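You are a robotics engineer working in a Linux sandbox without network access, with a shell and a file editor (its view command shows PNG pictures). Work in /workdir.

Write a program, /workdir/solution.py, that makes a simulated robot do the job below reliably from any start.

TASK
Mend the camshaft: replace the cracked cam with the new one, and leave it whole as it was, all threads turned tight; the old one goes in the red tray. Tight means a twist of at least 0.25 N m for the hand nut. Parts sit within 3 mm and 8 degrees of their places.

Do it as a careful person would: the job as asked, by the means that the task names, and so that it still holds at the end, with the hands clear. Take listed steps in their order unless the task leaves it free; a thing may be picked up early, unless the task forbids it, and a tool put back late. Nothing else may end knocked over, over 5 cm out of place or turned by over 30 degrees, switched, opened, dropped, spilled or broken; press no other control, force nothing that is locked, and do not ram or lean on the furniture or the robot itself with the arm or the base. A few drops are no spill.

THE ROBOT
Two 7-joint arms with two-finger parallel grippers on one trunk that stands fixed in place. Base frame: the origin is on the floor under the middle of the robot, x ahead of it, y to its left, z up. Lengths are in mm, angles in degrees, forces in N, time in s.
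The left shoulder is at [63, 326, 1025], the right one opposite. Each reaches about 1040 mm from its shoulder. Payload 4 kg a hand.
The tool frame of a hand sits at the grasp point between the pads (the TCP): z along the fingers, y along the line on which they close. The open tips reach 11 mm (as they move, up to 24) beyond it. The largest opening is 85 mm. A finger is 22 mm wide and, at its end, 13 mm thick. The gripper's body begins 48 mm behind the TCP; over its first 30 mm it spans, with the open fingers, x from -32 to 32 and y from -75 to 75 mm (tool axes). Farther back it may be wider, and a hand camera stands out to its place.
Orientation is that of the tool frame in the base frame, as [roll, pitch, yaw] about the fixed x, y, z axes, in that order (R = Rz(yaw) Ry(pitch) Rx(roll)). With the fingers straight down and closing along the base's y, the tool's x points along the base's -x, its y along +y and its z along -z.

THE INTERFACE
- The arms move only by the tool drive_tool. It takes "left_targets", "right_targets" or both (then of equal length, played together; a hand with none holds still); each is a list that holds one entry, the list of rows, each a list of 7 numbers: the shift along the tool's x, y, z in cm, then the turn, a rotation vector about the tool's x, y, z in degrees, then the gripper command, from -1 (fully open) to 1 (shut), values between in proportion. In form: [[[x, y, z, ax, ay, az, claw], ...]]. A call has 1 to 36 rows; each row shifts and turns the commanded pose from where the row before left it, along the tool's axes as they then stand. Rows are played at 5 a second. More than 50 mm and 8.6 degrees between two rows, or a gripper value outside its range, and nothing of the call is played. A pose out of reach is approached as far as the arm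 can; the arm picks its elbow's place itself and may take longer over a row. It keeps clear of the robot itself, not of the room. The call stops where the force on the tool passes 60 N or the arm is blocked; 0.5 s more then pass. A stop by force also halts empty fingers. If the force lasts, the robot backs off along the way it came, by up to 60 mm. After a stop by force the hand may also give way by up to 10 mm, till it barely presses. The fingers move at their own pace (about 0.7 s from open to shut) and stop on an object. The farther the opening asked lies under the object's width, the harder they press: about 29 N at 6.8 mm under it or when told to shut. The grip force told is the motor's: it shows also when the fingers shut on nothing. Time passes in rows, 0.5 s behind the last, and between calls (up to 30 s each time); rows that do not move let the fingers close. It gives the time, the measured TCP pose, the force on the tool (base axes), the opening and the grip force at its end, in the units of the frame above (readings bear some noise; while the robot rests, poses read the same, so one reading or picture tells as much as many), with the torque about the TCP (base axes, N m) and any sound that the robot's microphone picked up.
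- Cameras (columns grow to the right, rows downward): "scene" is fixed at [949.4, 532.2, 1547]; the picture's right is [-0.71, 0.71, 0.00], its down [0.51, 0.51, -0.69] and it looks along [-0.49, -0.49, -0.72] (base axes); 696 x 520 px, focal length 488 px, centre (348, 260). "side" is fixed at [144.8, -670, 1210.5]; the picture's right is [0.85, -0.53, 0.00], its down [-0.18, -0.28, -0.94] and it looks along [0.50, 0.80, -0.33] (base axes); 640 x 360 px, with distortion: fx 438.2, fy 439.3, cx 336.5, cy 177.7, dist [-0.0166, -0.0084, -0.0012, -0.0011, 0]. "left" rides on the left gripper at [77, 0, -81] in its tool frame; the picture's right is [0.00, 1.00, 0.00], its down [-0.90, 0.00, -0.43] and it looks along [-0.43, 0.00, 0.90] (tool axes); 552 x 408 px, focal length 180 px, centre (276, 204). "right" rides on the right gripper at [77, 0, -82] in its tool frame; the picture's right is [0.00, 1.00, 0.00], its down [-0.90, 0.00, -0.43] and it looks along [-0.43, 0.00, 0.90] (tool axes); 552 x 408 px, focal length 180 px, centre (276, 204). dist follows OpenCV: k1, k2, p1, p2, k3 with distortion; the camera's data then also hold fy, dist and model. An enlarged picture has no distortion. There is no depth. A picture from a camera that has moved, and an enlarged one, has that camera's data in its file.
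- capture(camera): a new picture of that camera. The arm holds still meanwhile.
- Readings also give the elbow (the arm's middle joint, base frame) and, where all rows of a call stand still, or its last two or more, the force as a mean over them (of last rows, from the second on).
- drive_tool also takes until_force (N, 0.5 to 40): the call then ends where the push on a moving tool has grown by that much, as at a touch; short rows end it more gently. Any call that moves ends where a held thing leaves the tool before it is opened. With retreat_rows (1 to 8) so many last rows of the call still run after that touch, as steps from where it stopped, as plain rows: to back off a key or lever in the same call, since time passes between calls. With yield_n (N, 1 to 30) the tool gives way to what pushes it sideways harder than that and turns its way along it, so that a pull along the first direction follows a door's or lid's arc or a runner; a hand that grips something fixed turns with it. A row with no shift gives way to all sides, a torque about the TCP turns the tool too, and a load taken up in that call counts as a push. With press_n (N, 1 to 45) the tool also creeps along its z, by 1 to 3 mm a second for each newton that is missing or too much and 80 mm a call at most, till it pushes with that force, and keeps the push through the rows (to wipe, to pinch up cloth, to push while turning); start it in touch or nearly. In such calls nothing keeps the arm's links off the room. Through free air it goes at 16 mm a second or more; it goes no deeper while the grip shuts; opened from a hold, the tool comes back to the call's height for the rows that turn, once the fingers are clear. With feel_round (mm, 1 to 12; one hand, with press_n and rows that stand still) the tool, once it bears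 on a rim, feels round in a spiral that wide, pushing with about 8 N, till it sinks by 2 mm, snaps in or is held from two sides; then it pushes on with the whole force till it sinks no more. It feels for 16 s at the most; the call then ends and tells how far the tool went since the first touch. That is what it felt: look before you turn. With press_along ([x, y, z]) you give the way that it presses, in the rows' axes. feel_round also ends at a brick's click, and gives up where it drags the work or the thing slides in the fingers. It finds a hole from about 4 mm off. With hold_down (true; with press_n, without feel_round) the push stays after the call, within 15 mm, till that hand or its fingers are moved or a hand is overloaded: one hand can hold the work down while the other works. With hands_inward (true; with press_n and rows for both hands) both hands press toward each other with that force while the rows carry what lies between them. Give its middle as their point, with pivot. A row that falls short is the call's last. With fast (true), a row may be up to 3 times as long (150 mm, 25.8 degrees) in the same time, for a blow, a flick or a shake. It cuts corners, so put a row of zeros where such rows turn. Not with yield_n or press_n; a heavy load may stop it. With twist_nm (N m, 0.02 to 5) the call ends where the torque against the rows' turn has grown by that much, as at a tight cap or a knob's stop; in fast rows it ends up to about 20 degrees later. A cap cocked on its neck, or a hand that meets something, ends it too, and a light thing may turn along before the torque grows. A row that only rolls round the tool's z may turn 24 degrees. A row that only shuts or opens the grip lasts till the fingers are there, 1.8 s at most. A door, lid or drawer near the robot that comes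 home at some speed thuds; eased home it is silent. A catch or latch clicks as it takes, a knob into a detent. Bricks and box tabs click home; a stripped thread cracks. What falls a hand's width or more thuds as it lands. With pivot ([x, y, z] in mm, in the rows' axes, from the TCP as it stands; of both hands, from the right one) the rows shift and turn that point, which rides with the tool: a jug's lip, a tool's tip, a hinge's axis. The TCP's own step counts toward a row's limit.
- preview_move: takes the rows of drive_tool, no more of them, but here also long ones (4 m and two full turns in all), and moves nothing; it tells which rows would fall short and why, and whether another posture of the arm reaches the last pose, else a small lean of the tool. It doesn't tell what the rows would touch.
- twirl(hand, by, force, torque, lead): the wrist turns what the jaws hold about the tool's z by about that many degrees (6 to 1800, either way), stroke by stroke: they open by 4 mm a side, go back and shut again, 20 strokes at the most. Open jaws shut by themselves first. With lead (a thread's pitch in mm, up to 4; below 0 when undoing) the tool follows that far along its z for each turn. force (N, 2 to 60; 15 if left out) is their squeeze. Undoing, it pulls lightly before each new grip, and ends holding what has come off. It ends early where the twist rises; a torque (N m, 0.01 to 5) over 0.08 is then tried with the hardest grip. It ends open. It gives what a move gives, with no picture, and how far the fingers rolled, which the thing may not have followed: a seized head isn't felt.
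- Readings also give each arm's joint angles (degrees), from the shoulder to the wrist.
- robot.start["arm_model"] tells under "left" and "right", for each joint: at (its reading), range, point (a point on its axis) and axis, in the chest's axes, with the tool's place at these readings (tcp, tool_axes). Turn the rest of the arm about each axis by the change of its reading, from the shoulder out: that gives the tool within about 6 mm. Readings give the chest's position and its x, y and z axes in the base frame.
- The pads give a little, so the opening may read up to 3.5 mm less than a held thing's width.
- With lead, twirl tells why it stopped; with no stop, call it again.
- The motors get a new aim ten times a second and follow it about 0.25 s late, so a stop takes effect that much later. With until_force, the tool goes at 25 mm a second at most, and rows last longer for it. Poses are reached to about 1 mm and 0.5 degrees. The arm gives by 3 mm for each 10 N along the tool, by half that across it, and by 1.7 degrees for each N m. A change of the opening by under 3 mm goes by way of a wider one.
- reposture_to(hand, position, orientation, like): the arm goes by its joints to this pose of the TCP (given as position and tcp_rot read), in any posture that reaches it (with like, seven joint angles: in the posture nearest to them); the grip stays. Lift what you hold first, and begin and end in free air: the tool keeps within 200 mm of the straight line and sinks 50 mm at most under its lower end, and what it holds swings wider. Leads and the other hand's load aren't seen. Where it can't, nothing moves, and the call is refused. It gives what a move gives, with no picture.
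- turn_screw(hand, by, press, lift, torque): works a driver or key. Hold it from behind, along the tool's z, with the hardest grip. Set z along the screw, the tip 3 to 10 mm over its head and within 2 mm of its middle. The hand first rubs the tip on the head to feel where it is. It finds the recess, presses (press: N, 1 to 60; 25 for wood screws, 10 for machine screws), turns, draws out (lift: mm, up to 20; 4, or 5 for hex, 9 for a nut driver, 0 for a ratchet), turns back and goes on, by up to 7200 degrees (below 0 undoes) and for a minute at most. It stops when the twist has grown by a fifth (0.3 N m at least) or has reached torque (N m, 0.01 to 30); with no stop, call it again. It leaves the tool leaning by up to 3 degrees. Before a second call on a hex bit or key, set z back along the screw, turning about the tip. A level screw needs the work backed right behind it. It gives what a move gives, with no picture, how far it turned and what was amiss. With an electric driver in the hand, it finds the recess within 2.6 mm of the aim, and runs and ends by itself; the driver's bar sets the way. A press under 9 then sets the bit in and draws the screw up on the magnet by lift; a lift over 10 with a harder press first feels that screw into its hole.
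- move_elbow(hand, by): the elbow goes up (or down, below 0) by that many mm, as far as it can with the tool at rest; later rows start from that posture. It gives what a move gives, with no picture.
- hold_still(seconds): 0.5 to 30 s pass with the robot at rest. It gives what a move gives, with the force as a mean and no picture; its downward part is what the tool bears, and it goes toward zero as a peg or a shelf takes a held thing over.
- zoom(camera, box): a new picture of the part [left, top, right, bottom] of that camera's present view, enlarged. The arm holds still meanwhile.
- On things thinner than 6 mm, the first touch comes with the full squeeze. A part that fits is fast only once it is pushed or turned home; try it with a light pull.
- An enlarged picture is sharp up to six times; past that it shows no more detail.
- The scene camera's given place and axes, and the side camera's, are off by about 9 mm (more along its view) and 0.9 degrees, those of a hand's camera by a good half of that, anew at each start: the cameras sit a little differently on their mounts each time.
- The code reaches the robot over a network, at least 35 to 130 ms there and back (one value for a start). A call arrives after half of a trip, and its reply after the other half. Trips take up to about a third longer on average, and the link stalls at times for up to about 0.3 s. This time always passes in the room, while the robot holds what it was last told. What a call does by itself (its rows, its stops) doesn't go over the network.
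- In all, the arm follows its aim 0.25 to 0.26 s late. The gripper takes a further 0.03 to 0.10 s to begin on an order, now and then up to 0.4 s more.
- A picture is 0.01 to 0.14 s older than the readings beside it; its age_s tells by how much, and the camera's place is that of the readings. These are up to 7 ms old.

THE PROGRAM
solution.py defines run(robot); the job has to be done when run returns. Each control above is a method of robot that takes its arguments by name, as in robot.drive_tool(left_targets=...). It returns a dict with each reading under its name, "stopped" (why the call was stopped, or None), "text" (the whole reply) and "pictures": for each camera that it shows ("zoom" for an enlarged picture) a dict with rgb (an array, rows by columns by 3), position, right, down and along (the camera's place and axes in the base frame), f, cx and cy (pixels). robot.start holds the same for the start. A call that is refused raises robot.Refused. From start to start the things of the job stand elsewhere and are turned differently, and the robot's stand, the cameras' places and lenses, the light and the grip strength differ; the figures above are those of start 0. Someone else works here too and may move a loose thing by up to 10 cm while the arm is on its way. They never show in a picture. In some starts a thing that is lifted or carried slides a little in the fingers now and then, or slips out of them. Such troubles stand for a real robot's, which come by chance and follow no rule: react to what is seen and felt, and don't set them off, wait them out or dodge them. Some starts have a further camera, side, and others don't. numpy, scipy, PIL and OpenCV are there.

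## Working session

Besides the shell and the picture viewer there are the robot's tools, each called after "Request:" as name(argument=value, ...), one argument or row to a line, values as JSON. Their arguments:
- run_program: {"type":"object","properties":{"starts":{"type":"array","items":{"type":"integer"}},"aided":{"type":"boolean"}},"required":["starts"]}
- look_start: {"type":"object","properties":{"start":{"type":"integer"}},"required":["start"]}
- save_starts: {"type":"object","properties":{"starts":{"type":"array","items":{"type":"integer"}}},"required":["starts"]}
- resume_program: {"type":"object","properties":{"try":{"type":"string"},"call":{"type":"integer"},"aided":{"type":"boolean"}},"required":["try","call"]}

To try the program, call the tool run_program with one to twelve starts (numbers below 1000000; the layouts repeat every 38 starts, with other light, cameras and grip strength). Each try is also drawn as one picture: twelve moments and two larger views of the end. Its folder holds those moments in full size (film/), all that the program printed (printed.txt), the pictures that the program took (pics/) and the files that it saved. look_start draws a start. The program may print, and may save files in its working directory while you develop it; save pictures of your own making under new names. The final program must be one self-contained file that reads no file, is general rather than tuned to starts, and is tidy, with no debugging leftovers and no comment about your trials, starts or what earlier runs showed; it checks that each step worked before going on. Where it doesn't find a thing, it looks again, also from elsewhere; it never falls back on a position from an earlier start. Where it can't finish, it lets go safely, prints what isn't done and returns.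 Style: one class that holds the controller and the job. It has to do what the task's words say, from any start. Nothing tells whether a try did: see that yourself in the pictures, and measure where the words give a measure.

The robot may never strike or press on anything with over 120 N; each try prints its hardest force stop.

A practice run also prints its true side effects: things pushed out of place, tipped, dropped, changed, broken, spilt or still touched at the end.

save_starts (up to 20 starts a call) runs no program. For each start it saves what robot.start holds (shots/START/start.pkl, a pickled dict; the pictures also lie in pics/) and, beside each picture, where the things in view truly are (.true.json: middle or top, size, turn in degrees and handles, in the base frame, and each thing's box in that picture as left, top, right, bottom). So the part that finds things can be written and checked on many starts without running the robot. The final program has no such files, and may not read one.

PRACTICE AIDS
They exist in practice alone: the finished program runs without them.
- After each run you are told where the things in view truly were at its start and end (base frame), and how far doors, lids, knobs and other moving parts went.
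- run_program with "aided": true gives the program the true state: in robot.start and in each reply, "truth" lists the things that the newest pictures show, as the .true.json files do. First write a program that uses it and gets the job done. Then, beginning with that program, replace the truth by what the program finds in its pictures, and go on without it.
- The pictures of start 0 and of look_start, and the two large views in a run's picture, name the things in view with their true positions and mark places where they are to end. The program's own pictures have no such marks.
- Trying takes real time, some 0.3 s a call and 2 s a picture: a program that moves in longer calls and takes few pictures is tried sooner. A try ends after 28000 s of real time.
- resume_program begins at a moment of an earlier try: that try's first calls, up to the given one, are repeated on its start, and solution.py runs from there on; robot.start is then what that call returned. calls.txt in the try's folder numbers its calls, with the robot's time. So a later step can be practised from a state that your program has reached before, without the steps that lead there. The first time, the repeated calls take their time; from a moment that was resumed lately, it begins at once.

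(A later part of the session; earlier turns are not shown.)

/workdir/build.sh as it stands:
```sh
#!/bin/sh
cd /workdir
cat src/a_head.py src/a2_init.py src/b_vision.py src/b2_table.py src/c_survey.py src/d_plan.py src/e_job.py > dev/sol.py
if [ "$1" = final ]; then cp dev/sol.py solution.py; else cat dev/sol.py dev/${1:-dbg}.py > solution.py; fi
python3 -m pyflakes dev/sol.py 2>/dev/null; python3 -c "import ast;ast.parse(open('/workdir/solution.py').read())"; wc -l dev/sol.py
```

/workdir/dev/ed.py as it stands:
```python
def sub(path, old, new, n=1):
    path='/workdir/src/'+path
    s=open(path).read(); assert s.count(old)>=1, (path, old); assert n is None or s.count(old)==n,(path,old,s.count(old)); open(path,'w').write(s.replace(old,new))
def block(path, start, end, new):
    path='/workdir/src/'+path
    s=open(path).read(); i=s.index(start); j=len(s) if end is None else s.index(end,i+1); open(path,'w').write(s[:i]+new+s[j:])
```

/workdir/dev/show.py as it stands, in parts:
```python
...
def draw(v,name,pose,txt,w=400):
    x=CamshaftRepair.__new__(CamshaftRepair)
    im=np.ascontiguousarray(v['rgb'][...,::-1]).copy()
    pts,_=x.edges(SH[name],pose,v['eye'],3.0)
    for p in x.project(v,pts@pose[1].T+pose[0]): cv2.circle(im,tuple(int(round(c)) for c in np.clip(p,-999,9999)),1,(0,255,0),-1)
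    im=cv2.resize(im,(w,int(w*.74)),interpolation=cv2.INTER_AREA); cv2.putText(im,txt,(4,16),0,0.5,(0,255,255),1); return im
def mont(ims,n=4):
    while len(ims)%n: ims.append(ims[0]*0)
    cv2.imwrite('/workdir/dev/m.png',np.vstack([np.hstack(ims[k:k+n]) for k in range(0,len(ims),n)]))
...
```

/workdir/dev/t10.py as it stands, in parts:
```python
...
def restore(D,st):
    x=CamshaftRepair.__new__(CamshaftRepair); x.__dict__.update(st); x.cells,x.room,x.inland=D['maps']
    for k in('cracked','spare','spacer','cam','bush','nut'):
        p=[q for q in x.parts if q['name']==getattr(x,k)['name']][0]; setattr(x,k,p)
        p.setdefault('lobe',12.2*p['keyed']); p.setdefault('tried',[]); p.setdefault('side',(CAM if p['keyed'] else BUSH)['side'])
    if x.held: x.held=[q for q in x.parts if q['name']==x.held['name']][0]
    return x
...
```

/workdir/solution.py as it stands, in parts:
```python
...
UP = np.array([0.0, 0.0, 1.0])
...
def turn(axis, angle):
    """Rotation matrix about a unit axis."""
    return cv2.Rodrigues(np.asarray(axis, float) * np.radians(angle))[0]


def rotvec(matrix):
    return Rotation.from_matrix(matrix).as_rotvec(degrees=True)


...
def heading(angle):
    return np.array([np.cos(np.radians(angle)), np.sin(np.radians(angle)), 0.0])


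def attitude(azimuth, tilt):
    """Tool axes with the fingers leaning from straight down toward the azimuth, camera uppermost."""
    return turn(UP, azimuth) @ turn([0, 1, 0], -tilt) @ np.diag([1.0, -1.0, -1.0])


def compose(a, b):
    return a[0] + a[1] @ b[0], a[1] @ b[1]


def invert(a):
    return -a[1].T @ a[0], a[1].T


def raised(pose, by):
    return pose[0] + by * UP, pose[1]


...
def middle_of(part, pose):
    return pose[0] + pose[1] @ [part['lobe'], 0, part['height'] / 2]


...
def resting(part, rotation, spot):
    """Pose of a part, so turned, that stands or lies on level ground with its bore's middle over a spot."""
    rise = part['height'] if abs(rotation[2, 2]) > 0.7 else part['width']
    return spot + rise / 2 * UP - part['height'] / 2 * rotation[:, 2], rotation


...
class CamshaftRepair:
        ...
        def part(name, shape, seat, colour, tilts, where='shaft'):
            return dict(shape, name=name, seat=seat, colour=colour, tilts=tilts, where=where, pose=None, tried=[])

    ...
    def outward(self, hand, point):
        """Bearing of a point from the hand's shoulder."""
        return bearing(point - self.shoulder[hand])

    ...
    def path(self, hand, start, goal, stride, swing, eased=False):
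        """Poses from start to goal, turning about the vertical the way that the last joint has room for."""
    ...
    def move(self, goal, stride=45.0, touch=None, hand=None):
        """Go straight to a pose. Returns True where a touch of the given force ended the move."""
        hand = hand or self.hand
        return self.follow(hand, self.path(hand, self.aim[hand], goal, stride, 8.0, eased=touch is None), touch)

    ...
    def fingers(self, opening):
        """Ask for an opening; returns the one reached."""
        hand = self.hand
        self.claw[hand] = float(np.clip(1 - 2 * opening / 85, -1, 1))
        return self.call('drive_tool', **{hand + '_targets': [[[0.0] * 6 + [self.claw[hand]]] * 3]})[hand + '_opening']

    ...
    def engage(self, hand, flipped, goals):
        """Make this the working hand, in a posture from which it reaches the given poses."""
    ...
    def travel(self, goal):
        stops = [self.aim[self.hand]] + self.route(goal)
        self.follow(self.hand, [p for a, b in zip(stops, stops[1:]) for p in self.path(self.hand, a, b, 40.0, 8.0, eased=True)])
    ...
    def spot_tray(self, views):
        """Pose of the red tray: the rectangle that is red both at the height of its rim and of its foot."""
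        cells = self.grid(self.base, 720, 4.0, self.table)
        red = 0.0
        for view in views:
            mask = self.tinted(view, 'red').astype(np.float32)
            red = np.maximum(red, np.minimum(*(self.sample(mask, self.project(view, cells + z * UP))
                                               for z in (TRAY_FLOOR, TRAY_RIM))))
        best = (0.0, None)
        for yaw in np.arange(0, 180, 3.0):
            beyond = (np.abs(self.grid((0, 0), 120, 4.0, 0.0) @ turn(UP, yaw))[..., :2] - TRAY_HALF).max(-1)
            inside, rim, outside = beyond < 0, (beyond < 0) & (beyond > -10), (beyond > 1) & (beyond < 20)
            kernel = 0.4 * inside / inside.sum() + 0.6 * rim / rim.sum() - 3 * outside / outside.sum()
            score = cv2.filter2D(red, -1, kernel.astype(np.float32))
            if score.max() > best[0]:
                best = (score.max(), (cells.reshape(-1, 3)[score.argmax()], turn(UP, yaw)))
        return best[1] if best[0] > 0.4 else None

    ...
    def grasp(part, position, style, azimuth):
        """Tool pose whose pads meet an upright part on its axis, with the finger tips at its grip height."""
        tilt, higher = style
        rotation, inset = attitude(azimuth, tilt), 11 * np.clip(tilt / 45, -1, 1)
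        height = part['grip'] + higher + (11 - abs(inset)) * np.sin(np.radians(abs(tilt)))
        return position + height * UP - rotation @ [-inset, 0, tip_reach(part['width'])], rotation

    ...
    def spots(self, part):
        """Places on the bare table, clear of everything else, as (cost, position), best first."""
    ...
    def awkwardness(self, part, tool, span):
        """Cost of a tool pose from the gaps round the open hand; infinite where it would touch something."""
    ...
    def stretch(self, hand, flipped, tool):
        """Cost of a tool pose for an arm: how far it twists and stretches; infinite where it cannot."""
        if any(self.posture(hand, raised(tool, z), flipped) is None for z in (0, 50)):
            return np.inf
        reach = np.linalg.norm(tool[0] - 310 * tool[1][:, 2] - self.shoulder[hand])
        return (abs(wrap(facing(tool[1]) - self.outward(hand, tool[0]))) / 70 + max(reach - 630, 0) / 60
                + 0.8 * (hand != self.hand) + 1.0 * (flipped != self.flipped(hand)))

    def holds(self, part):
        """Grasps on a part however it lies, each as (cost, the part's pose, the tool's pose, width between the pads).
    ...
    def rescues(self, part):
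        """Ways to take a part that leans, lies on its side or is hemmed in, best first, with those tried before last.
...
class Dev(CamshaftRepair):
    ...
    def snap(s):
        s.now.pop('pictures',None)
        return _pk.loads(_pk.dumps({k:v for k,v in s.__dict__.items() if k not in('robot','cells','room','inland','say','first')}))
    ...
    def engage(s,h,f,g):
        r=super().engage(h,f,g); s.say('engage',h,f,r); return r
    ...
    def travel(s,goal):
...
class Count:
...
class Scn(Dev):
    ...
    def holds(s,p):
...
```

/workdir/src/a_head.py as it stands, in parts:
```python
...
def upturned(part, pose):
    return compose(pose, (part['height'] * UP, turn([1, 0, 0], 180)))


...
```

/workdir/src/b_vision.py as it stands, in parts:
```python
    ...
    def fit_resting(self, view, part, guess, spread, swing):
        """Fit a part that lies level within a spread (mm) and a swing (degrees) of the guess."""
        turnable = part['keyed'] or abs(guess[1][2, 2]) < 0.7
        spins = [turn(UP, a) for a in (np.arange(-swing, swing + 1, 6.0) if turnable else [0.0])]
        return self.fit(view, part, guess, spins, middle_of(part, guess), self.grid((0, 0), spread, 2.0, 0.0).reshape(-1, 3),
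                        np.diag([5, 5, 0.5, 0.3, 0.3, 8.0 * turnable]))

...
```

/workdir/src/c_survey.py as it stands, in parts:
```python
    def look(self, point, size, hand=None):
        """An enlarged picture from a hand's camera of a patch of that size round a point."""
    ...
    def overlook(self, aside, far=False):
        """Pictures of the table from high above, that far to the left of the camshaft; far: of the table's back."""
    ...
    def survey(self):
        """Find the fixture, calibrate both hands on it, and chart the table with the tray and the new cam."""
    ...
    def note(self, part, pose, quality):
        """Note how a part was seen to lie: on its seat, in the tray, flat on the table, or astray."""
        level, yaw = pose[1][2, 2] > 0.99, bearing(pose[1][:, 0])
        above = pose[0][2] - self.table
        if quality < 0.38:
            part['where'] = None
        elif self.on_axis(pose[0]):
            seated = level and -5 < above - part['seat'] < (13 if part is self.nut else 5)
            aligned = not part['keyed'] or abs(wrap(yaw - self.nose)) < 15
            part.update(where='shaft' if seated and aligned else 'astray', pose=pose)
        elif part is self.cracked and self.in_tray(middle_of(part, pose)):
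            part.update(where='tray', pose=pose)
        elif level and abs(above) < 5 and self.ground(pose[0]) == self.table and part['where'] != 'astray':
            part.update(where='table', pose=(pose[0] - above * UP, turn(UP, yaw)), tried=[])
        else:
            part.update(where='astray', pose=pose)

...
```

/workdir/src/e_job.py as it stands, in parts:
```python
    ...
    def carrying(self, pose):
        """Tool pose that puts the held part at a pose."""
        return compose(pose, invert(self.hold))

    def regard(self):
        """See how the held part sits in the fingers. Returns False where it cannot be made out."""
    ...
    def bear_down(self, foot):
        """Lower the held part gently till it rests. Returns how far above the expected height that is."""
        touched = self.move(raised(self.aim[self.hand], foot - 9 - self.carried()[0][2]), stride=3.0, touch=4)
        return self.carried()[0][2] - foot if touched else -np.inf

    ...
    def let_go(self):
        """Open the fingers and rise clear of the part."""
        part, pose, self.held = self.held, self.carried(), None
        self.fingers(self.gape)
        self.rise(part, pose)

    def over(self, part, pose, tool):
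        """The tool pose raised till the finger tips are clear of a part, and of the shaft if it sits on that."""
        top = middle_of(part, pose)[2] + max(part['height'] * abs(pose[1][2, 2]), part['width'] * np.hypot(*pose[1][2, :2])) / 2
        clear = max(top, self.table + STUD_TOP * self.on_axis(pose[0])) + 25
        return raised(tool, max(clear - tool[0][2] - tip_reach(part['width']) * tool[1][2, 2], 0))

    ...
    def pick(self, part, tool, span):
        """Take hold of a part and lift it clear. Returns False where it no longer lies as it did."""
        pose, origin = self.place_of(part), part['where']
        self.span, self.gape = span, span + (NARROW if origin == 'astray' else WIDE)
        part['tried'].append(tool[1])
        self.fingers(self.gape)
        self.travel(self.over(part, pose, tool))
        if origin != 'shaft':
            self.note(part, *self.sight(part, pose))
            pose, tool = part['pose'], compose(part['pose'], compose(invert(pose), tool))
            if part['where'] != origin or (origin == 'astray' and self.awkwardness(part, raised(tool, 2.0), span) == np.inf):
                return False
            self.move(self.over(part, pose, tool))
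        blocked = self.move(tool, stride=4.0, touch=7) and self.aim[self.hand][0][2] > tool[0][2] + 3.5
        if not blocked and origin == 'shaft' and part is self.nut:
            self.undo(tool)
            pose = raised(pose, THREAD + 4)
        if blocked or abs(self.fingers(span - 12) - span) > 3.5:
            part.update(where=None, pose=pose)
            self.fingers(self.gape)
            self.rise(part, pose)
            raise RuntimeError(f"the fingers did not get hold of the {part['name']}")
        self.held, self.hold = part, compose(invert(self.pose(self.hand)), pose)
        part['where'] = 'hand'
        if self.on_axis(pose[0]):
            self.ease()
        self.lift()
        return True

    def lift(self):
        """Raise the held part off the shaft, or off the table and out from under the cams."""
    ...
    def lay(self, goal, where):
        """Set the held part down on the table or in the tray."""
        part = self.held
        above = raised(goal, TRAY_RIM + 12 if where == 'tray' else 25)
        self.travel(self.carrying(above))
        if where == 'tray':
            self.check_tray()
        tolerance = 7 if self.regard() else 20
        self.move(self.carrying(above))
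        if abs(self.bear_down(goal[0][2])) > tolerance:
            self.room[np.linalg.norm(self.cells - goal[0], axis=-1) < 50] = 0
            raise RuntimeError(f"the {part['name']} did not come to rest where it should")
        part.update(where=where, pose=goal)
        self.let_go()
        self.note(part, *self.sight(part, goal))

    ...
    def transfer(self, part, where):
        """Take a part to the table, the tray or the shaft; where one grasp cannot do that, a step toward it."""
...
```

```bash
cd /workdir && for n in 53 54 56 57 58 62; do echo "== $n"; grep "####\|EXC\|rescue" runs/019_start$n/trace.txt | cut -c1-110 | head -24; done
```

```text
== 53
[145 #59] #### EDGE [ -36. -360.    0.]
[152 #74] == rescue new cam [ -29.3 -366.2   21. ] axis [-0.72, 0.69, -0.0]
[248 #85] #### DROP new cam [ -33.2 -254.4  199.7]
[250 #86] EXC RuntimeError('the new cam slipped out of the fingers') 
[368 #120] #### EDGE [ 24. 252.   0.]
[376 #126] == rescue new cam [ 18.8 256.5  25. ] axis [0.68, -0.74, 0.02]
[818 #219] #### DROP spacer tube [ 25.1 -30.6 168.3]
[819 #220] EXC RuntimeError('the spacer tube slipped out of the fingers') 
[925 #257] #### DROP cracked cam [ 128.9 -268.1   64.3]
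[926 #258] EXC RuntimeError('the cracked cam slipped out of the fingers') 
== 54
[218 #83] #### EDGE [  0. 156.   0.]
[230 #90] == rescue new cam [  8.6 159.2  20.9] axis [-0.93, -0.37, -0.0]
[292 #102] EXC RuntimeError('the new cam slipped out of the fingers') 
[617 #148] #### DROP bearing bush [ 44.  -15.6 160.6]
[619 #149] EXC RuntimeError('the bearing bush slipped out of the fingers') 
[721 #193] #### DROP spacer tube [ 75.  -99.5  70.4]
[723 #194] EXC RuntimeError('the spacer tube slipped out of the fingers') 
[735 #213] == rescue spacer tube [ 188.3 -260.3   15. ] axis [0.82, 0.57, 0.0]
[735 #213] #### FORCE endwise 12
[831 #245] == rescue spacer tube [  49.6 -122.    14.9] axis [0.81, 0.58, 0.0]
[1186 #373] EXC RuntimeError('the bearing bush slipped out of the fingers') 
[1245 #398] EXC RuntimeError('the bearing bush slipped out of the fingers') 
[1264 #418] == rescue bearing bush [132.6 -14.6  -0.7] axis [0.45, -0.1, 0.89]
[1305 #437] == rescue bearing bush [132.7 -14.5  -0.8] axis [0.45, -0.09, 0.89]
[1340 #442] == rescue bearing bush [129.2 -15.    2.7] axis [0.63, -0.01, 0.78]
[1352 #446] == rescue bearing bush [135.2 -13.2  15.4] axis [0.99, -0.12, -0.01]
[1352 #446] #### FORCE steep 288
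[1392 #463] == rescue bearing bush [ 102.5 -121.4   17.8] axis [0.97, -0.24, 0.0]
== 56
[154 #64] #### EDGE [ 120. -384.    0.]
[163 #70] == rescue new cam [ 119.7 -393.9   21. ] axis [0.2, 0.98, -0.0]
[279 #105] #### EDGE [ -36. -324.    0.]
[286 #120] == rescue new cam [ -31.6 -331.9   21. ] axis [-0.69, 0.72, -0.0]
[1058 #349] #### DROP hand nut [  1.4  -0.7 168.2]
[1059 #350] EXC RuntimeError('the hand nut slipped out of the fingers') 
[2278 #680] == rescue hand nut [-15.7 -87.   24. ] axis [-0.0, 0.0, -1.0]
[2286 #684] == rescue hand nut [-17.  -83.3   1.4] axis [-0.01, -0.06, 1.0]
== 57
[156 #62] #### EDGE [ 192. -108.    0.]
[172 #73] == rescue new cam [ 199.8 -111.8   21. ] axis [-0.84, 0.53, -0.0]
[252 #92] #### DROP new cam [-37.6 123.2 208.6]
[253 #93] EXC RuntimeError('the new cam slipped out of the fingers') 
[351 #125] #### EDGE [ 48. 252.   0.]
[361 #132] == rescue new cam [ 44.  258.6  23. ] axis [0.52, -0.86, -0.0]
[710 #176] #### DROP hand nut [ 32.  162.6  81.4]
[712 #177] EXC RuntimeError('the hand nut slipped out of the fingers') 
[719 #183] == rescue hand nut [97.5 84.8 22.2] axis [-0.04, -0.01, -1.0]
[787 #202] == rescue hand nut [114.  124.5  21. ] axis [-0.7, 0.72, 0.0]
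[787 #202] #### FORCE steep 144
[817 #212] EXC RuntimeError('the left hand fell short of its aim') 
[817 #212] == rescue hand nut [ 93.6 145.1  19. ] axis [0.71, -0.7, 0.05]
[822 #216] == rescue hand nut [114.7 123.6  22.3] axis [-0.7, 0.71, 0.01]
[833 #220] == rescue hand nut [ 92.1 146.9  20.5] axis [0.7, -0.71, 0.03]
[893 #243] == rescue hand nut [ 38.8 247.3  21. ] axis [0.78, -0.62, 0.0]
[965 #266] == rescue hand nut [ 61.6 239.8  21. ] axis [-0.98, -0.18, 0.0]
[1151 #341] #### DROP cracked cam [   0.2 -130.3  152.7]
[1152 #342] EXC RuntimeError('the cracked cam slipped out of the fingers') 
[1166 #353] == rescue cracked cam [ 152.1 -135.9   18.3] axis [-0.16, -0.99, 0.0]
== 58
[70 #40] #### no edge grasp
[70 #40] #### no edge grasp
[450 #106] #### DROP spacer tube [  95.5 -110.5   84.1]
[451 #107] EXC RuntimeError('the spacer tube slipped out of the fingers') 
[457 #116] == rescue spacer tube [  52.1 -152.8   15. ] axis [0.07, 1.0, -0.0]
[457 #116] #### FORCE steep 288
[520 #135] == rescue spacer tube [ 156.7 -141.6   14.9] axis [-0.35, -0.94, 0.0]
[614 #169] #### DROP cracked cam [  3.7 -39.  167.4]
[616 #170] EXC RuntimeError('the cracked cam slipped out of the fingers') 
[630 #181] EXC RuntimeError('neither hand can take the cracked cam to the tray') 
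[630 #181] == rescue cracked cam [ -99.8 -130.1    0. ] axis [0.0, 0.0, 1.0]
[910 #294] #### DROP bearing bush [ 23.7  31.9 168.1]
[911 #295] EXC RuntimeError('the bearing bush slipped out of the fingers') 
[916 #301] == rescue bearing bush [37.5 50.9  8. ] axis [-0.0, -0.0, 1.0]
== 62
[169 #69] #### EDGE [  60. -336.    0.]
[192 #81] == rescue new cam [  63.2 -326.9   18.3] axis [-0.14, -0.99, 0.0]
[611 #158] #### DROP bearing bush [ -2.7 127.2  52.8]
[613 #159] EXC RuntimeError('the bearing bush slipped out of the fingers') 
[627 #169] == rescue bearing bush [  1.1 184.5  17.9] axis [-0.02, 1.0, 0.0]
[627 #169] #### FORCE endwise 12
[680 #186] == rescue bearing bush [  2.2 136.7  18. ] axis [-0.7, 0.71, 0.0]
[767 #221] #### DROP upper cam [114.5 128.9  31.3]
[768 #222] EXC RuntimeError('the upper cam slipped out of the fingers') 
[832 #236] #### DROP spacer tube [ 15.6  42.6 164.6]
[833 #237] EXC RuntimeError('the spacer tube slipped out of the fingers') 
```

```bash
cd /workdir && awk '/DROP hand nut/{f=1} f' runs/019_start56/trace.txt | grep -v "still\|engage" | cut -c1-165 | head -62; echo ...; tail -14 runs/019_start56/trace.txt | cut -c1-165
```

```text
[1058 #349] #### DROP hand nut [  1.4  -0.7 168.2]
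[1059 #350] EXC RuntimeError('the hand nut slipped out of the fingers') 
[1064 #355] overlook (np.float64(-0.4385136119528114), False) 2
[1064 #356] sight hand nut None q 0.63 [-16.6 -85.3  -0. ] shift [-0.6 -1.3 -0. ] axis [0.0, -0.0, 1.0]
[1064 #356] == transfer hand nut table -> shaft [-16.6 -85.3   0. ] 0
[1064 #357] pick hand nut z [0.0, 0.0, -1.0] az -90 42.0
[1096 #360] sight hand nut table q 0.38 [-16.7 -79.6  24.1] shift [-0.1  5.7 24.1] axis [-0.0, -0.0, -1.0]
[1096 #360] picked False 62.2 0.1 [30.3, 46.3, 16.5, 84.1, -15.0, 52.2, -99.4]
[1104 #365] overlook (np.float64(-51.17820138570583), False) 2
[1104 #366] sight hand nut None q 0.65 [-16.4 -85.    0. ] shift [ -0.4  -1.  -24. ] axis [-0.0, -0.0, 1.0]
[1104 #366] == transfer hand nut table -> shaft [-16.4 -85.    0. ] 0
[1104 #367] pick hand nut z [0.0, 0.0, -1.0] az -90 42.0
[1134 #370] sight hand nut table q 0.36 [-16.7 -79.9  24.1] shift [-0.3  5.1 24.1] axis [-0.0, -0.0, -1.0]
[1134 #370] picked False 62.3 0.1 [30.2, 46.2, 16.4, 84.1, -15.0, 51.6, -99.2]
[1142 #375] overlook (np.float64(-51.00295359030585), False) 2
[1142 #376] sight hand nut None q 0.65 [-16.2 -85.2   0. ] shift [ -0.2  -1.2 -24. ] axis [-0.0, -0.0, 1.0]
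[1142 #376] == transfer hand nut table -> shaft [-16.2 -85.2   0. ] 0
[1142 #377] pick hand nut z [0.0, 0.0, -1.0] az -90 42.0
[1166 #380] sight hand nut table q 0.36 [-16.8 -79.8  24.1] shift [-0.7  5.4 24.1] axis [-0.0, -0.0, -1.0]
[1166 #380] picked False 62.8 0.0 [30.0, 46.3, 16.1, 84.1, -15.1, 51.8, -99.1]
[1174 #385] overlook (np.float64(-51.14559372388619), False) 2
[1174 #386] sight hand nut None q 0.66 [-16.3 -85.    0. ] shift [-0.3  3.   0. ] axis [0.0, -0.0, 1.0]
[1174 #386] == transfer hand nut table -> shaft [-16.3 -85.    0. ] 0
[1174 #387] pick hand nut z [0.0, 0.0, -1.0] az -90 42.0
[1204 #390] sight hand nut table q 0.36 [-16.4 -79.8  24.1] shift [-0.2  5.2 24.1] axis [-0.0, -0.0, -1.0]
[1204 #390] picked False 62.3 0.0 [30.1, 46.1, 16.3, 84.4, -15.0, 51.5, -99.5]
[1212 #395] overlook (np.float64(-51.008405745460074), False) 2
[1212 #396] sight hand nut None q 0.65 [-16.5 -85.2   0. ] shift [-0.5  2.8  0. ] axis [-0.0, -0.0, 1.0]
[1212 #396] == transfer hand nut table -> shaft [-16.5 -85.2   0. ] 0
[1212 #397] pick hand nut z [0.0, 0.0, -1.0] az -90 42.0
[1241 #400] sight hand nut table q 0.37 [-15.5 -86.6  24. ] shift [ 1.  -1.4 24. ] axis [0.0, 0.0, -1.0]
[1241 #400] picked False 62.4 0.0 [30.2, 46.4, 16.3, 83.7, -14.8, 52.2, -99.4]
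[1249 #405] overlook (np.float64(-51.14246745376166), False) 2
[1249 #406] sight hand nut None q 0.65 [-16.4 -85.1   0. ] shift [-0.4  2.9  0. ] axis [-0.0, -0.0, 1.0]
[1249 #406] == transfer hand nut table -> shaft [-16.4 -85.1   0. ] 0
[1249 #407] pick hand nut z [0.0, 0.0, -1.0] az -90 42.0
[1280 #410] sight hand nut table q 0.36 [-16.6 -79.8  24.1] shift [-0.2  5.3 24.1] axis [-0.0, -0.0, -1.0]
[1280 #410] picked False 62.7 0.0 [30.2, 46.2, 16.3, 84.0, -14.7, 51.9, -99.5]
[1287 #415] overlook (np.float64(-51.0841804621059), False) 2
[1287 #416] sight hand nut None q 0.66 [-16.6 -85.    0. ] shift [-0.6  3.   0. ] axis [-0.0, -0.0, 1.0]
[1287 #416] == transfer hand nut table -> shaft [-16.6 -85.    0. ] 0
[1287 #417] pick hand nut z [0.0, 0.0, -1.0] az -90 42.0
[1315 #420] sight hand nut table q 0.37 [-16.8 -79.9  24.1] shift [-0.3  5.1 24.1] axis [-0.0, -0.0, -1.0]
[1315 #420] picked False 62.3 0.0 [30.0, 46.2, 16.0, 84.0, -14.7, 52.0, -99.4]
[1323 #425] overlook (np.float64(-51.01094497259633), False) 2
[1323 #426] sight hand nut None q 0.65 [-16.6 -84.9   0. ] shift [ -0.6  -0.9 -24. ] axis [-0.0, -0.0, 1.0]
[1323 #426] == transfer hand nut table -> shaft [-16.6 -84.9   0. ] 0
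[1323 #427] pick hand nut z [0.0, 0.0, -1.0] az -90 42.0
[1347 #430] sight hand nut table q 0.35 [-16.7 -79.5  24.1] shift [-0.1  5.4 24.1] axis [-0.0, -0.0, -1.0]
[1347 #430] picked False 62.6 0.1 [30.1, 46.2, 16.1, 84.2, -14.5, 51.8, -99.4]
[1355 #435] overlook (np.float64(-50.957105522667874), False) 2
[1355 #436] sight hand nut None q 0.65 [-16.5 -85.3   0. ] shift [-0.5  2.7  0. ] axis [-0.0, -0.0, 1.0]
[1355 #436] == transfer hand nut table -> shaft [-16.5 -85.3   0. ] 0
[1355 #437] pick hand nut z [0.0, 0.0, -1.0] az -90 42.0
[1380 #440] sight hand nut table q 0.37 [-16.8 -79.7  24.1] shift [-0.3  5.6 24.1] axis [-0.0, -0.0, -1.0]
[1380 #440] picked False 62.5 0.1 [29.8, 46.2, 15.9, 83.9, -14.7, 52.1, -99.3]
[1388 #445] overlook (np.float64(-51.194412491317884), False) 2
[1388 #446] sight hand nut None q 0.65 [-16.7 -84.9   0. ] shift [ -0.7  -0.9 -24. ] axis [-0.0, -0.0, 1.0]
[1388 #446] == transfer hand nut table -> shaft [-16.7 -84.9   0. ] 0
[1388 #447] pick hand nut z [0.0, 0.0, -1.0] az -90 42.0
[1413 #450] sight hand nut table q 0.37 [-16.6 -79.7  24.1] shift [ 0.1  5.1 24.1] axis [-0.0, -0.0, -1.0]
[1413 #450] picked False 62.4 0.0 [30.3, 46.3, 16.1, 84.2, -14.5, 51.4, -99.8]
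...
[2286 #684] sight hand nut astray q 0.64 [-17.  -83.3   1.4] shift [ -1.3   3.7 -22.6] axis [-0.01, -0.06, 1.0]
[2286 #684] picked False 54.6 0.1 [7.9, 59.9, -7.8, 59.1, -10.5, 80.2, -39.8]
[2286 #684] == rescue hand nut [-17.  -83.3   1.4] axis [-0.01, -0.06, 1.0]
[2286 #685] engage right False True
[2286 #685] pick hand nut z [-0.06, 0.31, -0.95] az 105 42.0
[2303 #689] sight hand nut astray q 0.63 [-16.8 -83.7   1.3] shift [ 0.3 -0.5 -0. ] axis [-0.01, -0.06, 1.0]
[2313 #693] picked True 41.3 35.3 [-12.0, 55.3, -41.4, 85.8, 20.2, 47.5, 76.9]
[2318 #697] fit_held hand nut q 0.71 shift [-0.4 -0.5 -0.3] rot [ 0.  0. -0.]
[2318 #698] engage right False True
[2318 #698] lay table [ -24. -144.    0.] -89 1.0
[2325 #700] fit_held hand nut q 0.66 shift [ 0.2  0.1 -0.1] rot [ 0. -0. -0.]
[2330 #702]   stop stopped in row 11 (right hand): TOUCH [ 558.6 -195.4  771.4] [-0.1, -0.9, 0.4] 41.3 
[2330 #702] bear_down 0.0 rests at 0.4
[2334 #705] sight hand nut table q 0.6 [ -23.4 -144.8    0. ] shift [ 0.6 -0.8  0. ] axis [0.0, -0.0, 1.0]
```

```bash
cd /workdir && awk '/FORCE steep 144/{f=1} /#280/{f=0} f' runs/019_start57/trace.txt | grep -v "still" | cut -c1-165 | head -58; ls runs/*/log.pkl | wc -l; ls runs/*/log.pkl | tr '\n' ' '
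```

```text
[787 #202] #### FORCE steep 144
[806 #207] reposture_to left None [13.1, 36.3, 1.9, 50.1, -7.8, 83.6, -145.6]
[806 #208] engage left False True
[806 #208] pick hand nut z [0.15, -0.15, -0.98] az 134 42.0
[810 #211] sight hand nut astray q 0.59 [ 93.6 145.1  19. ] shift [-20.4  20.6  -2. ] axis [0.71, -0.7, 0.05]
[817 #212] EXC RuntimeError('the left hand fell short of its aim') 
[817 #212] == rescue hand nut [ 93.6 145.1  19. ] axis [0.71, -0.7, 0.05]
[817 #213] engage left False True
[817 #213] pick hand nut z [0.35, 0.36, -0.87] az 46 24.0
[822 #216] sight hand nut astray q 0.67 [114.7 123.6  22.3] shift [ 21.  -21.6   3.3] axis [-0.7, 0.71, 0.01]
[822 #216] picked False 35.3 0.1 [32.9, 59.8, 10.6, 57.8, 23.9, 56.4, -86.3]
[822 #216] == rescue hand nut [114.7 123.6  22.3] axis [-0.7, 0.71, 0.01]
[822 #217] engage left False True
[822 #217] pick hand nut z [0.62, -0.66, -0.43] az -46 42.0
[833 #220] sight hand nut astray q 0.56 [ 92.1 146.9  20.5] shift [-22.6  23.3  -1.7] axis [0.7, -0.71, 0.03]
[833 #220] picked False 53.5 0.1 [28.7, 71.0, 51.5, 100.7, 45.6, -85.4, -50.5]
[833 #220] == rescue hand nut [ 92.1 146.9  20.5] axis [0.7, -0.71, 0.03]
[833 #221] engage left True True
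[833 #221] pick hand nut z [0.15, -0.26, -0.95] az -45 42.0
[840 #224] sight hand nut astray q 0.64 [ 92.2 147.   20.4] shift [ 0.1  0.1 -0.1] axis [0.7, -0.71, 0.0]
[856 #229] picked True 41.0 35.8 [31.5, 70.8, 63.1, 55.7, 105.1, -78.7, -1.1]
[856 #230] fit_held hand nut q 0.7 shift [-0.5 -1.   0. ] rot [ 0.  -0.   0.2]
[878 #236] engage left True True
[878 #236] lay table [ 38.6 247.5  21. ] -129 0.0
[884 #238] fit_held hand nut q 0.67 shift [-1.5 -0.7 -0.1] rot [ 0.   0.  -0.1]
[889 #240]   stop stopped in row 11 (left hand): TOUCH [684.2 239.7 778.4] [-0.7, 0.1, -0.1] 41.0 
[889 #240] bear_down 21.0 rests at 0.2
[893 #243] sight hand nut table q 0.64 [ 38.8 247.3  21. ] shift [ 0.2 -0.2  0. ] axis [0.78, -0.62, 0.0]
[893 #243] == rescue hand nut [ 38.8 247.3  21. ] axis [0.78, -0.62, 0.0]
[916 #248] reposture_to left None [7.4, 33.7, -1.4, 53.5, 0.8, 92.6, 119.8]
[916 #249] engage left False True
[916 #249] pick hand nut z [0.0, 0.0, -1.0] az -128 24.0
[921 #252] sight hand nut astray q 0.73 [ 64.2 226.8  23. ] shift [ 25.4 -20.5   1.9] axis [-0.78, 0.62, 0.01]
[940 #257] picked True 24.1 35.8 [13.3, 66.4, 30.2, 46.3, -37.5, 83.0, -40.9]
[940 #258] fit_held hand nut q 0.38 shift [ 0.2  0.8 -3.4] rot [ 0.2 -0.2 -0. ]
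[940 #259] engage left False True
[940 #259] lay table [ 36.2 237.7  21. ] -79 -0.0
[955 #261] fit_held hand nut q 0.45 shift [-1.1 -1.3 -0.1] rot [ 0.  -0.   0.5]
[960 #263]   stop stopped in row 12 (left hand): TOUCH [683.3 242.2 768. ] [-0.5, 0.7, 0.5] 24.1 
[960 #263] bear_down 21.0 rests at -1.1
[965 #266] sight hand nut table q 0.55 [ 61.6 239.8  21. ] shift [25.4  2.1 -0. ] axis [-0.98, -0.18, 0.0]
[965 #266] == rescue hand nut [ 61.6 239.8  21. ] axis [-0.98, -0.18, 0.0]
[965 #267] engage left False True
[965 #267] pick hand nut z [0.7, 0.12, -0.71] az -170 42.0
[975 #270] sight hand nut astray q 0.6 [ 61.9 239.7  21.3] shift [ 0.3 -0.   0.3] axis [-0.98, -0.21, 0.0]
[986 #274] picked True 41.5 34.4 [53.6, 59.5, 52.4, 113.9, 35.5, -21.2, 95.1]
[986 #275] fit_held hand nut q 0.64 shift [-1.  -0.6 -0. ] rot [ 0.  -0.  -0.1]
[986 #276] engage left True True
[986 #276] lay table [132. -84.   0.] -61 1.0
[1000 #279] fit_held hand nut q 0.67 shift [-0.5 -0.9  0. ] rot [-0. -0. -0.]
[1005 #281]   stop stopped in row 11 (left hand): TOUCH [763.5 -77.3 771.5] [-0.3, 0.4, -0.4] 41.5 
[1005 #281] bear_down 0.0 rests at 1.4
[1009 #284] sight hand nut table q 0.59 [132.3 -84.7   0.1] shift [ 0.3 -0.8  0.1] axis [-0.0, -0.0, 1.0]
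[1009 #284] == transfer bearing bush shaft -> table [  0.   0. 122.] 180
[1009 #285] engage left False True
[1009 #285] pick bearing bush z [0.43, -0.25, -0.87] az -30 36.0
[1025 #291] slide to 168.0 True [ -0.3   0.4 167.9]
[1025 #291] picked True 34.8 36.1 [40.6, 34.6, 17.7, 88.8, -22.8, 29.3, 18.6]
48
runs/004_start0/log.pkl runs/005_start0/log.pkl runs/006_start0/log.pkl runs/007_start0/log.pkl runs/008_start0/log.pkl runs/009_start0/log.pkl runs/009_start10/log.pkl runs/009_start13/log.pkl runs/009_start14/log.pkl runs/009_start20/log.pkl runs/009_start3/log.pkl runs/009_start30/log.pkl runs/009_start32/log.pkl runs/009_start4/log.pkl runs/009_start6/log.pkl runs/010_start0/log.pkl runs/010_start10/log.pkl runs/010_start14/log.pkl runs/010_start3/log.pkl runs/012_start12/log.pkl runs/012_start7/log.pkl runs/013_start17/log.pkl runs/013_start19/log.pkl runs/013_start21/log.pkl runs/013_start22/log.pkl runs/013_start23/log.pkl runs/013_start24/log.pkl runs/013_start25/log.pkl runs/013_start26/log.pkl runs/013_start27/log.pkl runs/013_start28/log.pkl runs/013_start29/log.pkl runs/014_start31/log.pkl runs/014_start33/log.pkl runs/014_start34/log.pkl runs/014_start35/log.pkl runs/014_start36/log.pkl runs/014_start37/log.pkl runs/014_start55/log.pkl runs/014_start59/log.pkl runs/014_start60/log.pkl runs/014_start61/log.pkl runs/014_start64/log.pkl runs/014_start66/log.pkl runs/016_start39/log.pkl runs/016_start40/log.pkl runs/016_start43/log.pkl runs/016_start51/log.pkl 
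```

```bash
cd /workdir && python3 - <<'E'
import sys; sys.path.insert(0,'dev')
from ed import *
sub('c_survey.py',"turn(UP, yaw)), tried=[])","turn(UP, yaw)))")
sub('e_job.py','''        part.update(where=where, pose=goal)
        self.let_go()''','''        part.update(where=where, pose=goal, tried=[] if goal[1][2, 2] > 0.7 else part['tried'])
        self.let_go()''')
sub('e_job.py','''            pose, tool = part['pose'], compose(part['pose'], compose(invert(pose), tool))
            if part['where'] != origin or (origin == 'astray' and self.awkwardness(part, raised(tool, 2.0), span) == np.inf):
                return False
''','''            change = compose(part['pose'], invert(pose))
            pose, tool = part['pose'], compose(change, tool)
            if (part['where'] != origin or np.linalg.norm(rotvec(change[1])) > 40
                    or (origin == 'astray' and self.awkwardness(part, raised(tool, 2.0), span) == np.inf)):
                return False
''')
E
cat > dev/nut.py <<'E'

DATA=[]
def run(robot):
    x=Dev(Count(robot)); rng=np.random.default_rng(int(robot.start['left_position'][0]*10))
    try:
        x.survey(); p=x.nut; x.transfer(p,'table')
        def keep(kind,pose):
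            v=x.look(middle_of(p,pose),125); t=[t for t in Dev.TRUTH or [] if t['name']=='hand nut']
            DATA.append((kind,dict(v,rgb=cv2.imencode('.jpg',v['rgb'],[1,97])[1]),pose,t))
        def looks(kind,pose,n):
            p.update(where='astray',pose=pose)
            H=[h for h in x.holds(p) if h[2][1][2,2]<-0.35 and abs(h[2][1][2,1])<0.3]
            H=H+[h for h in H if h[3]==24]*12; got=0
            for k in rng.permutation(len(H))[:60]:
                c,end,tool,span=H[k]
                if x.awkwardness(p,tool,span)==np.inf or x.stretch(x.hand,False,tool)==np.inf: continue
                o=x.over(p,pose,tool)
                if x.engage(x.hand,False,[o]):
                    x.fingers(span+12); x.travel(o); keep(kind+('e' if span==24 else ''),pose); got+=1
                if got==n: break
            x.overlook(0.6*(pose[0]-x.base)@heading(x.nose-90)); keep(kind+'o',pose)
        def take(tilts):
            pose=p['pose']; H=[h for h in x.holds(p) if h[3]==42 and round(np.degrees(np.arctan2(*((h[2][1].T@h[1][1][:,2])[[0,2]]*[1,-1])))) in tilts]
            x.holds=lambda q:H; W=x.rescues(p); del x.holds
            for hand,f,end,tool,span in W[:8]:
                if x.engage(hand,f,[x.over(p,end,tool),tool]):
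                    x.span,x.gape=42,54; x.fingers(54); x.travel(x.over(p,end,tool)); x.move(tool,stride=4.,touch=7); x.fingers(30)
                    x.held,x.hold=p,compose(invert(x.pose(hand)),end); p['where']='hand'; x.lift(); x.regard(); return
            raise RuntimeError('no take')
        def put(tilt,spots,offs):
            C=[(s,o) for s in spots for o in offs]
            for k in rng.permutation(len(C)):
                spot,off=C[k]; goal=resting(p,attitude(x.outward(x.hand,spot)+off,tilt)@x.hold[1],spot); t=x.carrying(raised(goal,4.))
                for f in (False,True):
                    if x.awkwardness(p,t,42)+x.stretch(x.hand,f,t)<np.inf and x.engage(x.hand,f,[raised(t,25),t]):
                        x.travel(raised(t,25)); x.bear_down(goal[0][2]); p.update(where='astray',pose=goal); x.let_go(); return goal
            raise RuntimeError('no put')
        tl=lambda:np.degrees(np.arctan2(x.hold[1][0,2],-x.hold[1][2,2]))
        for n in range(3):
            p['where']='astray'; take((55,65))
            g=put(tl()-90,[s for _,s in x.spots(p)[:14]],(-120,-80,80,120,30,-30)); looks('side',g,7)
            take((55,65,45))
            if n<2:
                g=put(tl(),[x.base+turn(UP,x.nose)@[a,b,0] for a in(-20,20) for b in(-87,87)],(0,40,-40,80,-80))
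            else: g=put(tl(),[s for _,s in x.spots(p)[:6]],(0,30,-30))
            for az in (-90,0,90,140)[:4*(n<2)]:
                t=x.grasp(p,g[0],(0,0.),az); o=x.over(p,g,t)
                if x.awkwardness(p,t,50)<np.inf and x.engage(x.hand,False,[o]): x.fingers(62); x.travel(o); keep('up',g)
    except Exception: print(_tb.format_exc()[-300:])
    print(len(DATA)); _pk.dump(dict(data=DATA,end=x.snap(),maps=(x.cells,x.room,x.inland)),open('nut.pkl','wb'))
E
./build.sh; cat dev/nut.py >> solution.py
```

```text
1463 dev/sol.py
```

Request:
run_program(
  starts=[56,57,53],
  aided=true,
)

```text
start 56: the program ran to its end; ended at 928 s after 355 calls; force stops 0; side effects: none; picture: runs/020_start56/film.png
truly, at the start (base frame, mm): cam middle [539.0, 145.0, 748.0], turned 81.0 degrees; spacer tube middle [585.0, -50.0, 816.0], turned -90.0 degrees; cam middle [573.0, -50.0, 854.0], turned -90.0 degrees; bearing bush middle [585.0, -50.0, 870.0], turned -90.0 degrees; hand nut middle [585.0, -50.0, 890.0], turned -90.0 degrees; cracked cam middle [573.0, -50.0, 778.0], turned -90.0 degrees; worn tray top [678.0, -255.0, 744.0], turned -113.0 degrees; red tray middle [678.0, -255.0, 757.0], turned -113.0 degrees
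truly, at the end (base frame, mm): cam middle [539.0, 145.0, 748.0], turned 81.0 degrees; spacer tube middle [585.0, -50.0, 816.0], turned -90.0 degrees; cam middle [573.0, -49.0, 854.0], turned -92.0 degrees; bearing bush middle [585.0, -50.0, 870.0], turned -91.0 degrees; hand nut middle [634.0, 96.0, 752.0], turned 141.0 degrees; cracked cam middle [573.0, -50.0, 778.0], turned -90.0 degrees; worn tray top [678.0, -255.0, 744.0], turned -113.0 degrees; camshaft leaflet middle [892.0, 187.0, 873.0], turned -85.0 degrees; red tray middle [678.0, -255.0, 757.0], turned -113.0 degrees
26

start 57: the program ran to its end; ended at 916 s after 306 calls; force stops 0; side effects: none; picture: runs/020_start57/film.png
truly, at the start (base frame, mm): cam middle [586.0, 269.0, 748.0], turned -158.0 degrees; spacer tube middle [635.0, 0.0, 816.0], turned -90.0 degrees; cam middle [623.0, 0.0, 854.0], turned -90.0 degrees; bearing bush middle [635.0, 0.0, 870.0], turned -90.0 degrees; hand nut middle [635.0, 0.0, 890.0], turned -90.0 degrees; cracked cam middle [623.0, 0.0, 778.0], turned -90.0 degrees; worn tray top [650.0, -269.0, 744.0], turned -94.0 degrees; red tray middle [650.0, -269.0, 757.0], turned -94.0 degrees
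truly, at the end (base frame, mm): cam middle [586.0, 269.0, 748.0], turned -158.0 degrees; spacer tube middle [635.0, 0.0, 816.0], turned -90.0 degrees; cam middle [623.0, 0.0, 854.0], turned -90.0 degrees; bearing bush middle [635.0, 0.0, 870.0], turned -90.0 degrees; hand nut middle [778.0, -61.0, 752.0], turned 46.0 degrees; cracked cam middle [623.0, 0.0, 778.0], turned -90.0 degrees; worn tray top [650.0, -269.0, 744.0], turned -94.0 degrees; red tray middle [650.0, -269.0, 757.0], turned -94.0 degrees; camshaft leaflet middle [905.0, 224.0, 873.0], turned -70.0 degrees
26

start 53: the program ran to its end; ended at 657 s after 230 calls; force stops 0; side effects: none; picture: runs/020_start53/film.png
truly, at the start (base frame, mm): cam middle [473.0, 131.0, 748.0], turned -28.0 degrees; spacer tube middle [535.0, 0.0, 816.0], turned -90.0 degrees; cam middle [523.0, 0.0, 854.0], turned -90.0 degrees; bearing bush middle [535.0, 0.0, 870.0], turned -90.0 degrees; hand nut middle [535.0, 0.0, 890.0], turned -90.0 degrees; cracked cam middle [523.0, 0.0, 778.0], turned -90.0 degrees; worn tray top [561.0, -163.0, 744.0], turned -92.0 degrees; red tray middle [561.0, -163.0, 757.0], turned -92.0 degrees; camshaft leaflet middle [791.0, 136.0, 873.0], turned -90.0 degrees
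truly, at the end (base frame, mm): cam middle [473.0, 131.0, 748.0], turned -28.0 degrees; spacer tube middle [535.0, 0.0, 816.0], turned -90.0 degrees; cam middle [523.0, 0.0, 854.0], turned -90.0 degrees; bearing bush middle [535.0, 0.0, 870.0], turned -90.0 degrees; hand nut middle [576.0, -72.0, 769.0], turned -127.0 degrees; cracked cam middle [523.0, 0.0, 778.0], turned -90.0 degrees; worn tray top [564.0, -167.0, 744.0], turned -90.0 degrees; red tray middle [564.0, -167.0, 757.0], turned -90.0 degrees; camshaft leaflet middle [791.0, 136.0, 873.0], turned -90.0 degrees
^^^^^^^^^^^^^^^^^^^^^^^^^^^^^^^^^^^^^^^^
  File "solution.py", line 274, in follow
    self.check_hold()
    ~~~~~~~~~~~~~~~^^
  File "solution.py", line 298, in check_hold
    raise RuntimeError(f"the {part['name']} slipped out of the fingers")
RuntimeError: the hand nut slipped out of the fingers

17
```

```bash
cd /workdir && cat > dev/t21.py <<'E'
import sys,pickle,glob; sys.path.insert(0,'/workdir/dev')
from t10 import *
from show import draw,mont
ims=[]; kinds=sys.argv[1].split(',')
for run in sorted(glob.glob('/workdir/runs/020_*')):
    D=pickle.load(open(run+'/nut.pkl','rb')); x=restore(D,D['end']); p=x.nut; row=[]
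    for k,(kind,v,pose,t) in enumerate(D['data']):
        if kind not in kinds or not t: continue
        v['rgb']=cv2.imdecode(v['rgb'],1); t=t[0]
        a=x.fit_resting(v,p,pose,10,18); b=x.fit_resting(v,p,upturned(p,pose),10,18)
        d=np.linalg.norm(middle_of(p,a[0])-t['centre']); row.append(f"{kind}{k}:{a[1]:.2f}/{b[1]:.2f}({d:.0f},{t['tilt']})")
        if a[1]-b[1]<float(sys.argv[2]) or a[1]<0.5: ims+=[draw(v,'hand nut',a[0],f'{run[-2:]} {k} true {a[1]:.2f}'),draw(v,'hand nut',b[0],f'wrong {b[1]:.2f}')]
    print(' '.join(row))
mont(ims[:16]) if ims else 0
E
python3 dev/t21.py up,side,sidee,sideo 0.08
```

```text
sidee0:0.61/0.64(2,90) sidee1:0.56/0.52(6,90) sidee2:0.58/0.52(6,90) side3:0.58/0.43(1,90) side4:0.66/0.43(1,90) side5:0.56/0.45(1,90) sidee6:0.64/0.66(2,90) sideo7:0.45/0.53(1,90) up8:0.34/0.31(1,3) side9:0.62/0.41(1,90) sidee10:0.60/0.67(2,90) sidee11:0.57/0.61(2,90) sidee12:0.58/0.61(2,90) sidee13:0.54/0.54(2,90) sidee14:0.55/0.54(2,90) sidee15:0.55/0.54(2,90) sideo16:0.58/0.52(2,90)
sidee0:0.62/0.57(1,90) side1:0.63/0.31(1,90) sidee2:0.69/0.64(1,90) sidee3:0.64/0.58(1,90) side4:0.64/0.39(1,90) sidee5:0.61/0.58(0,90) side6:0.58/0.46(1,90) sideo7:0.55/0.40(2,90) up8:0.59/0.26(0,0) sidee9:0.56/0.54(0,90) sidee10:0.55/0.52(0,90) sidee11:0.66/0.65(0,90) sidee12:0.68/0.61(1,90) sidee13:0.57/0.55(1,90) sidee14:0.56/0.55(1,90) sidee15:0.59/0.58(1,90) sideo16:0.48/0.47(0,90) up17:0.61/0.27(1,0) side18:0.59/0.36(1,90) sidee19:0.59/0.61(1,90) side20:0.56/0.33(1,90) sidee21:0.64/0.58(1,90) sidee22:0.68/0.62(1,90) sidee23:0.64/0.58(1,90) sidee24:0.59/0.61(1,90) sideo25:0.59/0.51(1,90)
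sidee0:0.67/0.53(1,90) side1:0.62/0.39(1,90) sidee2:0.67/0.54(1,90) sidee3:0.62/0.51(1,90) sidee4:0.67/0.53(1,90) sidee5:0.64/0.49(1,90) sidee6:0.69/0.51(2,90) sideo7:0.57/0.28(1,90) up8:0.67/0.32(2,0) sidee9:0.72/0.57(4,90) side10:0.62/0.38(4,90) side11:0.63/0.38(3,90) side12:0.65/0.52(2,90) side13:0.56/0.46(3,90) sidee14:0.68/0.57(4,90) sidee15:0.56/0.50(2,90) sideo16:0.50/0.54(2,90) up17:0.38/0.30(3,3) sidee18:0.69/0.57(2,90) sidee19:0.66/0.66(2,90) side20:0.62/0.39(1,90) sidee21:0.62/0.59(1,90) sidee22:0.64/0.60(1,90) sidee23:0.63/0.60(1,90) sidee24:0.59/0.56(2,90) sideo25:0.55/0.52(1,90)
```

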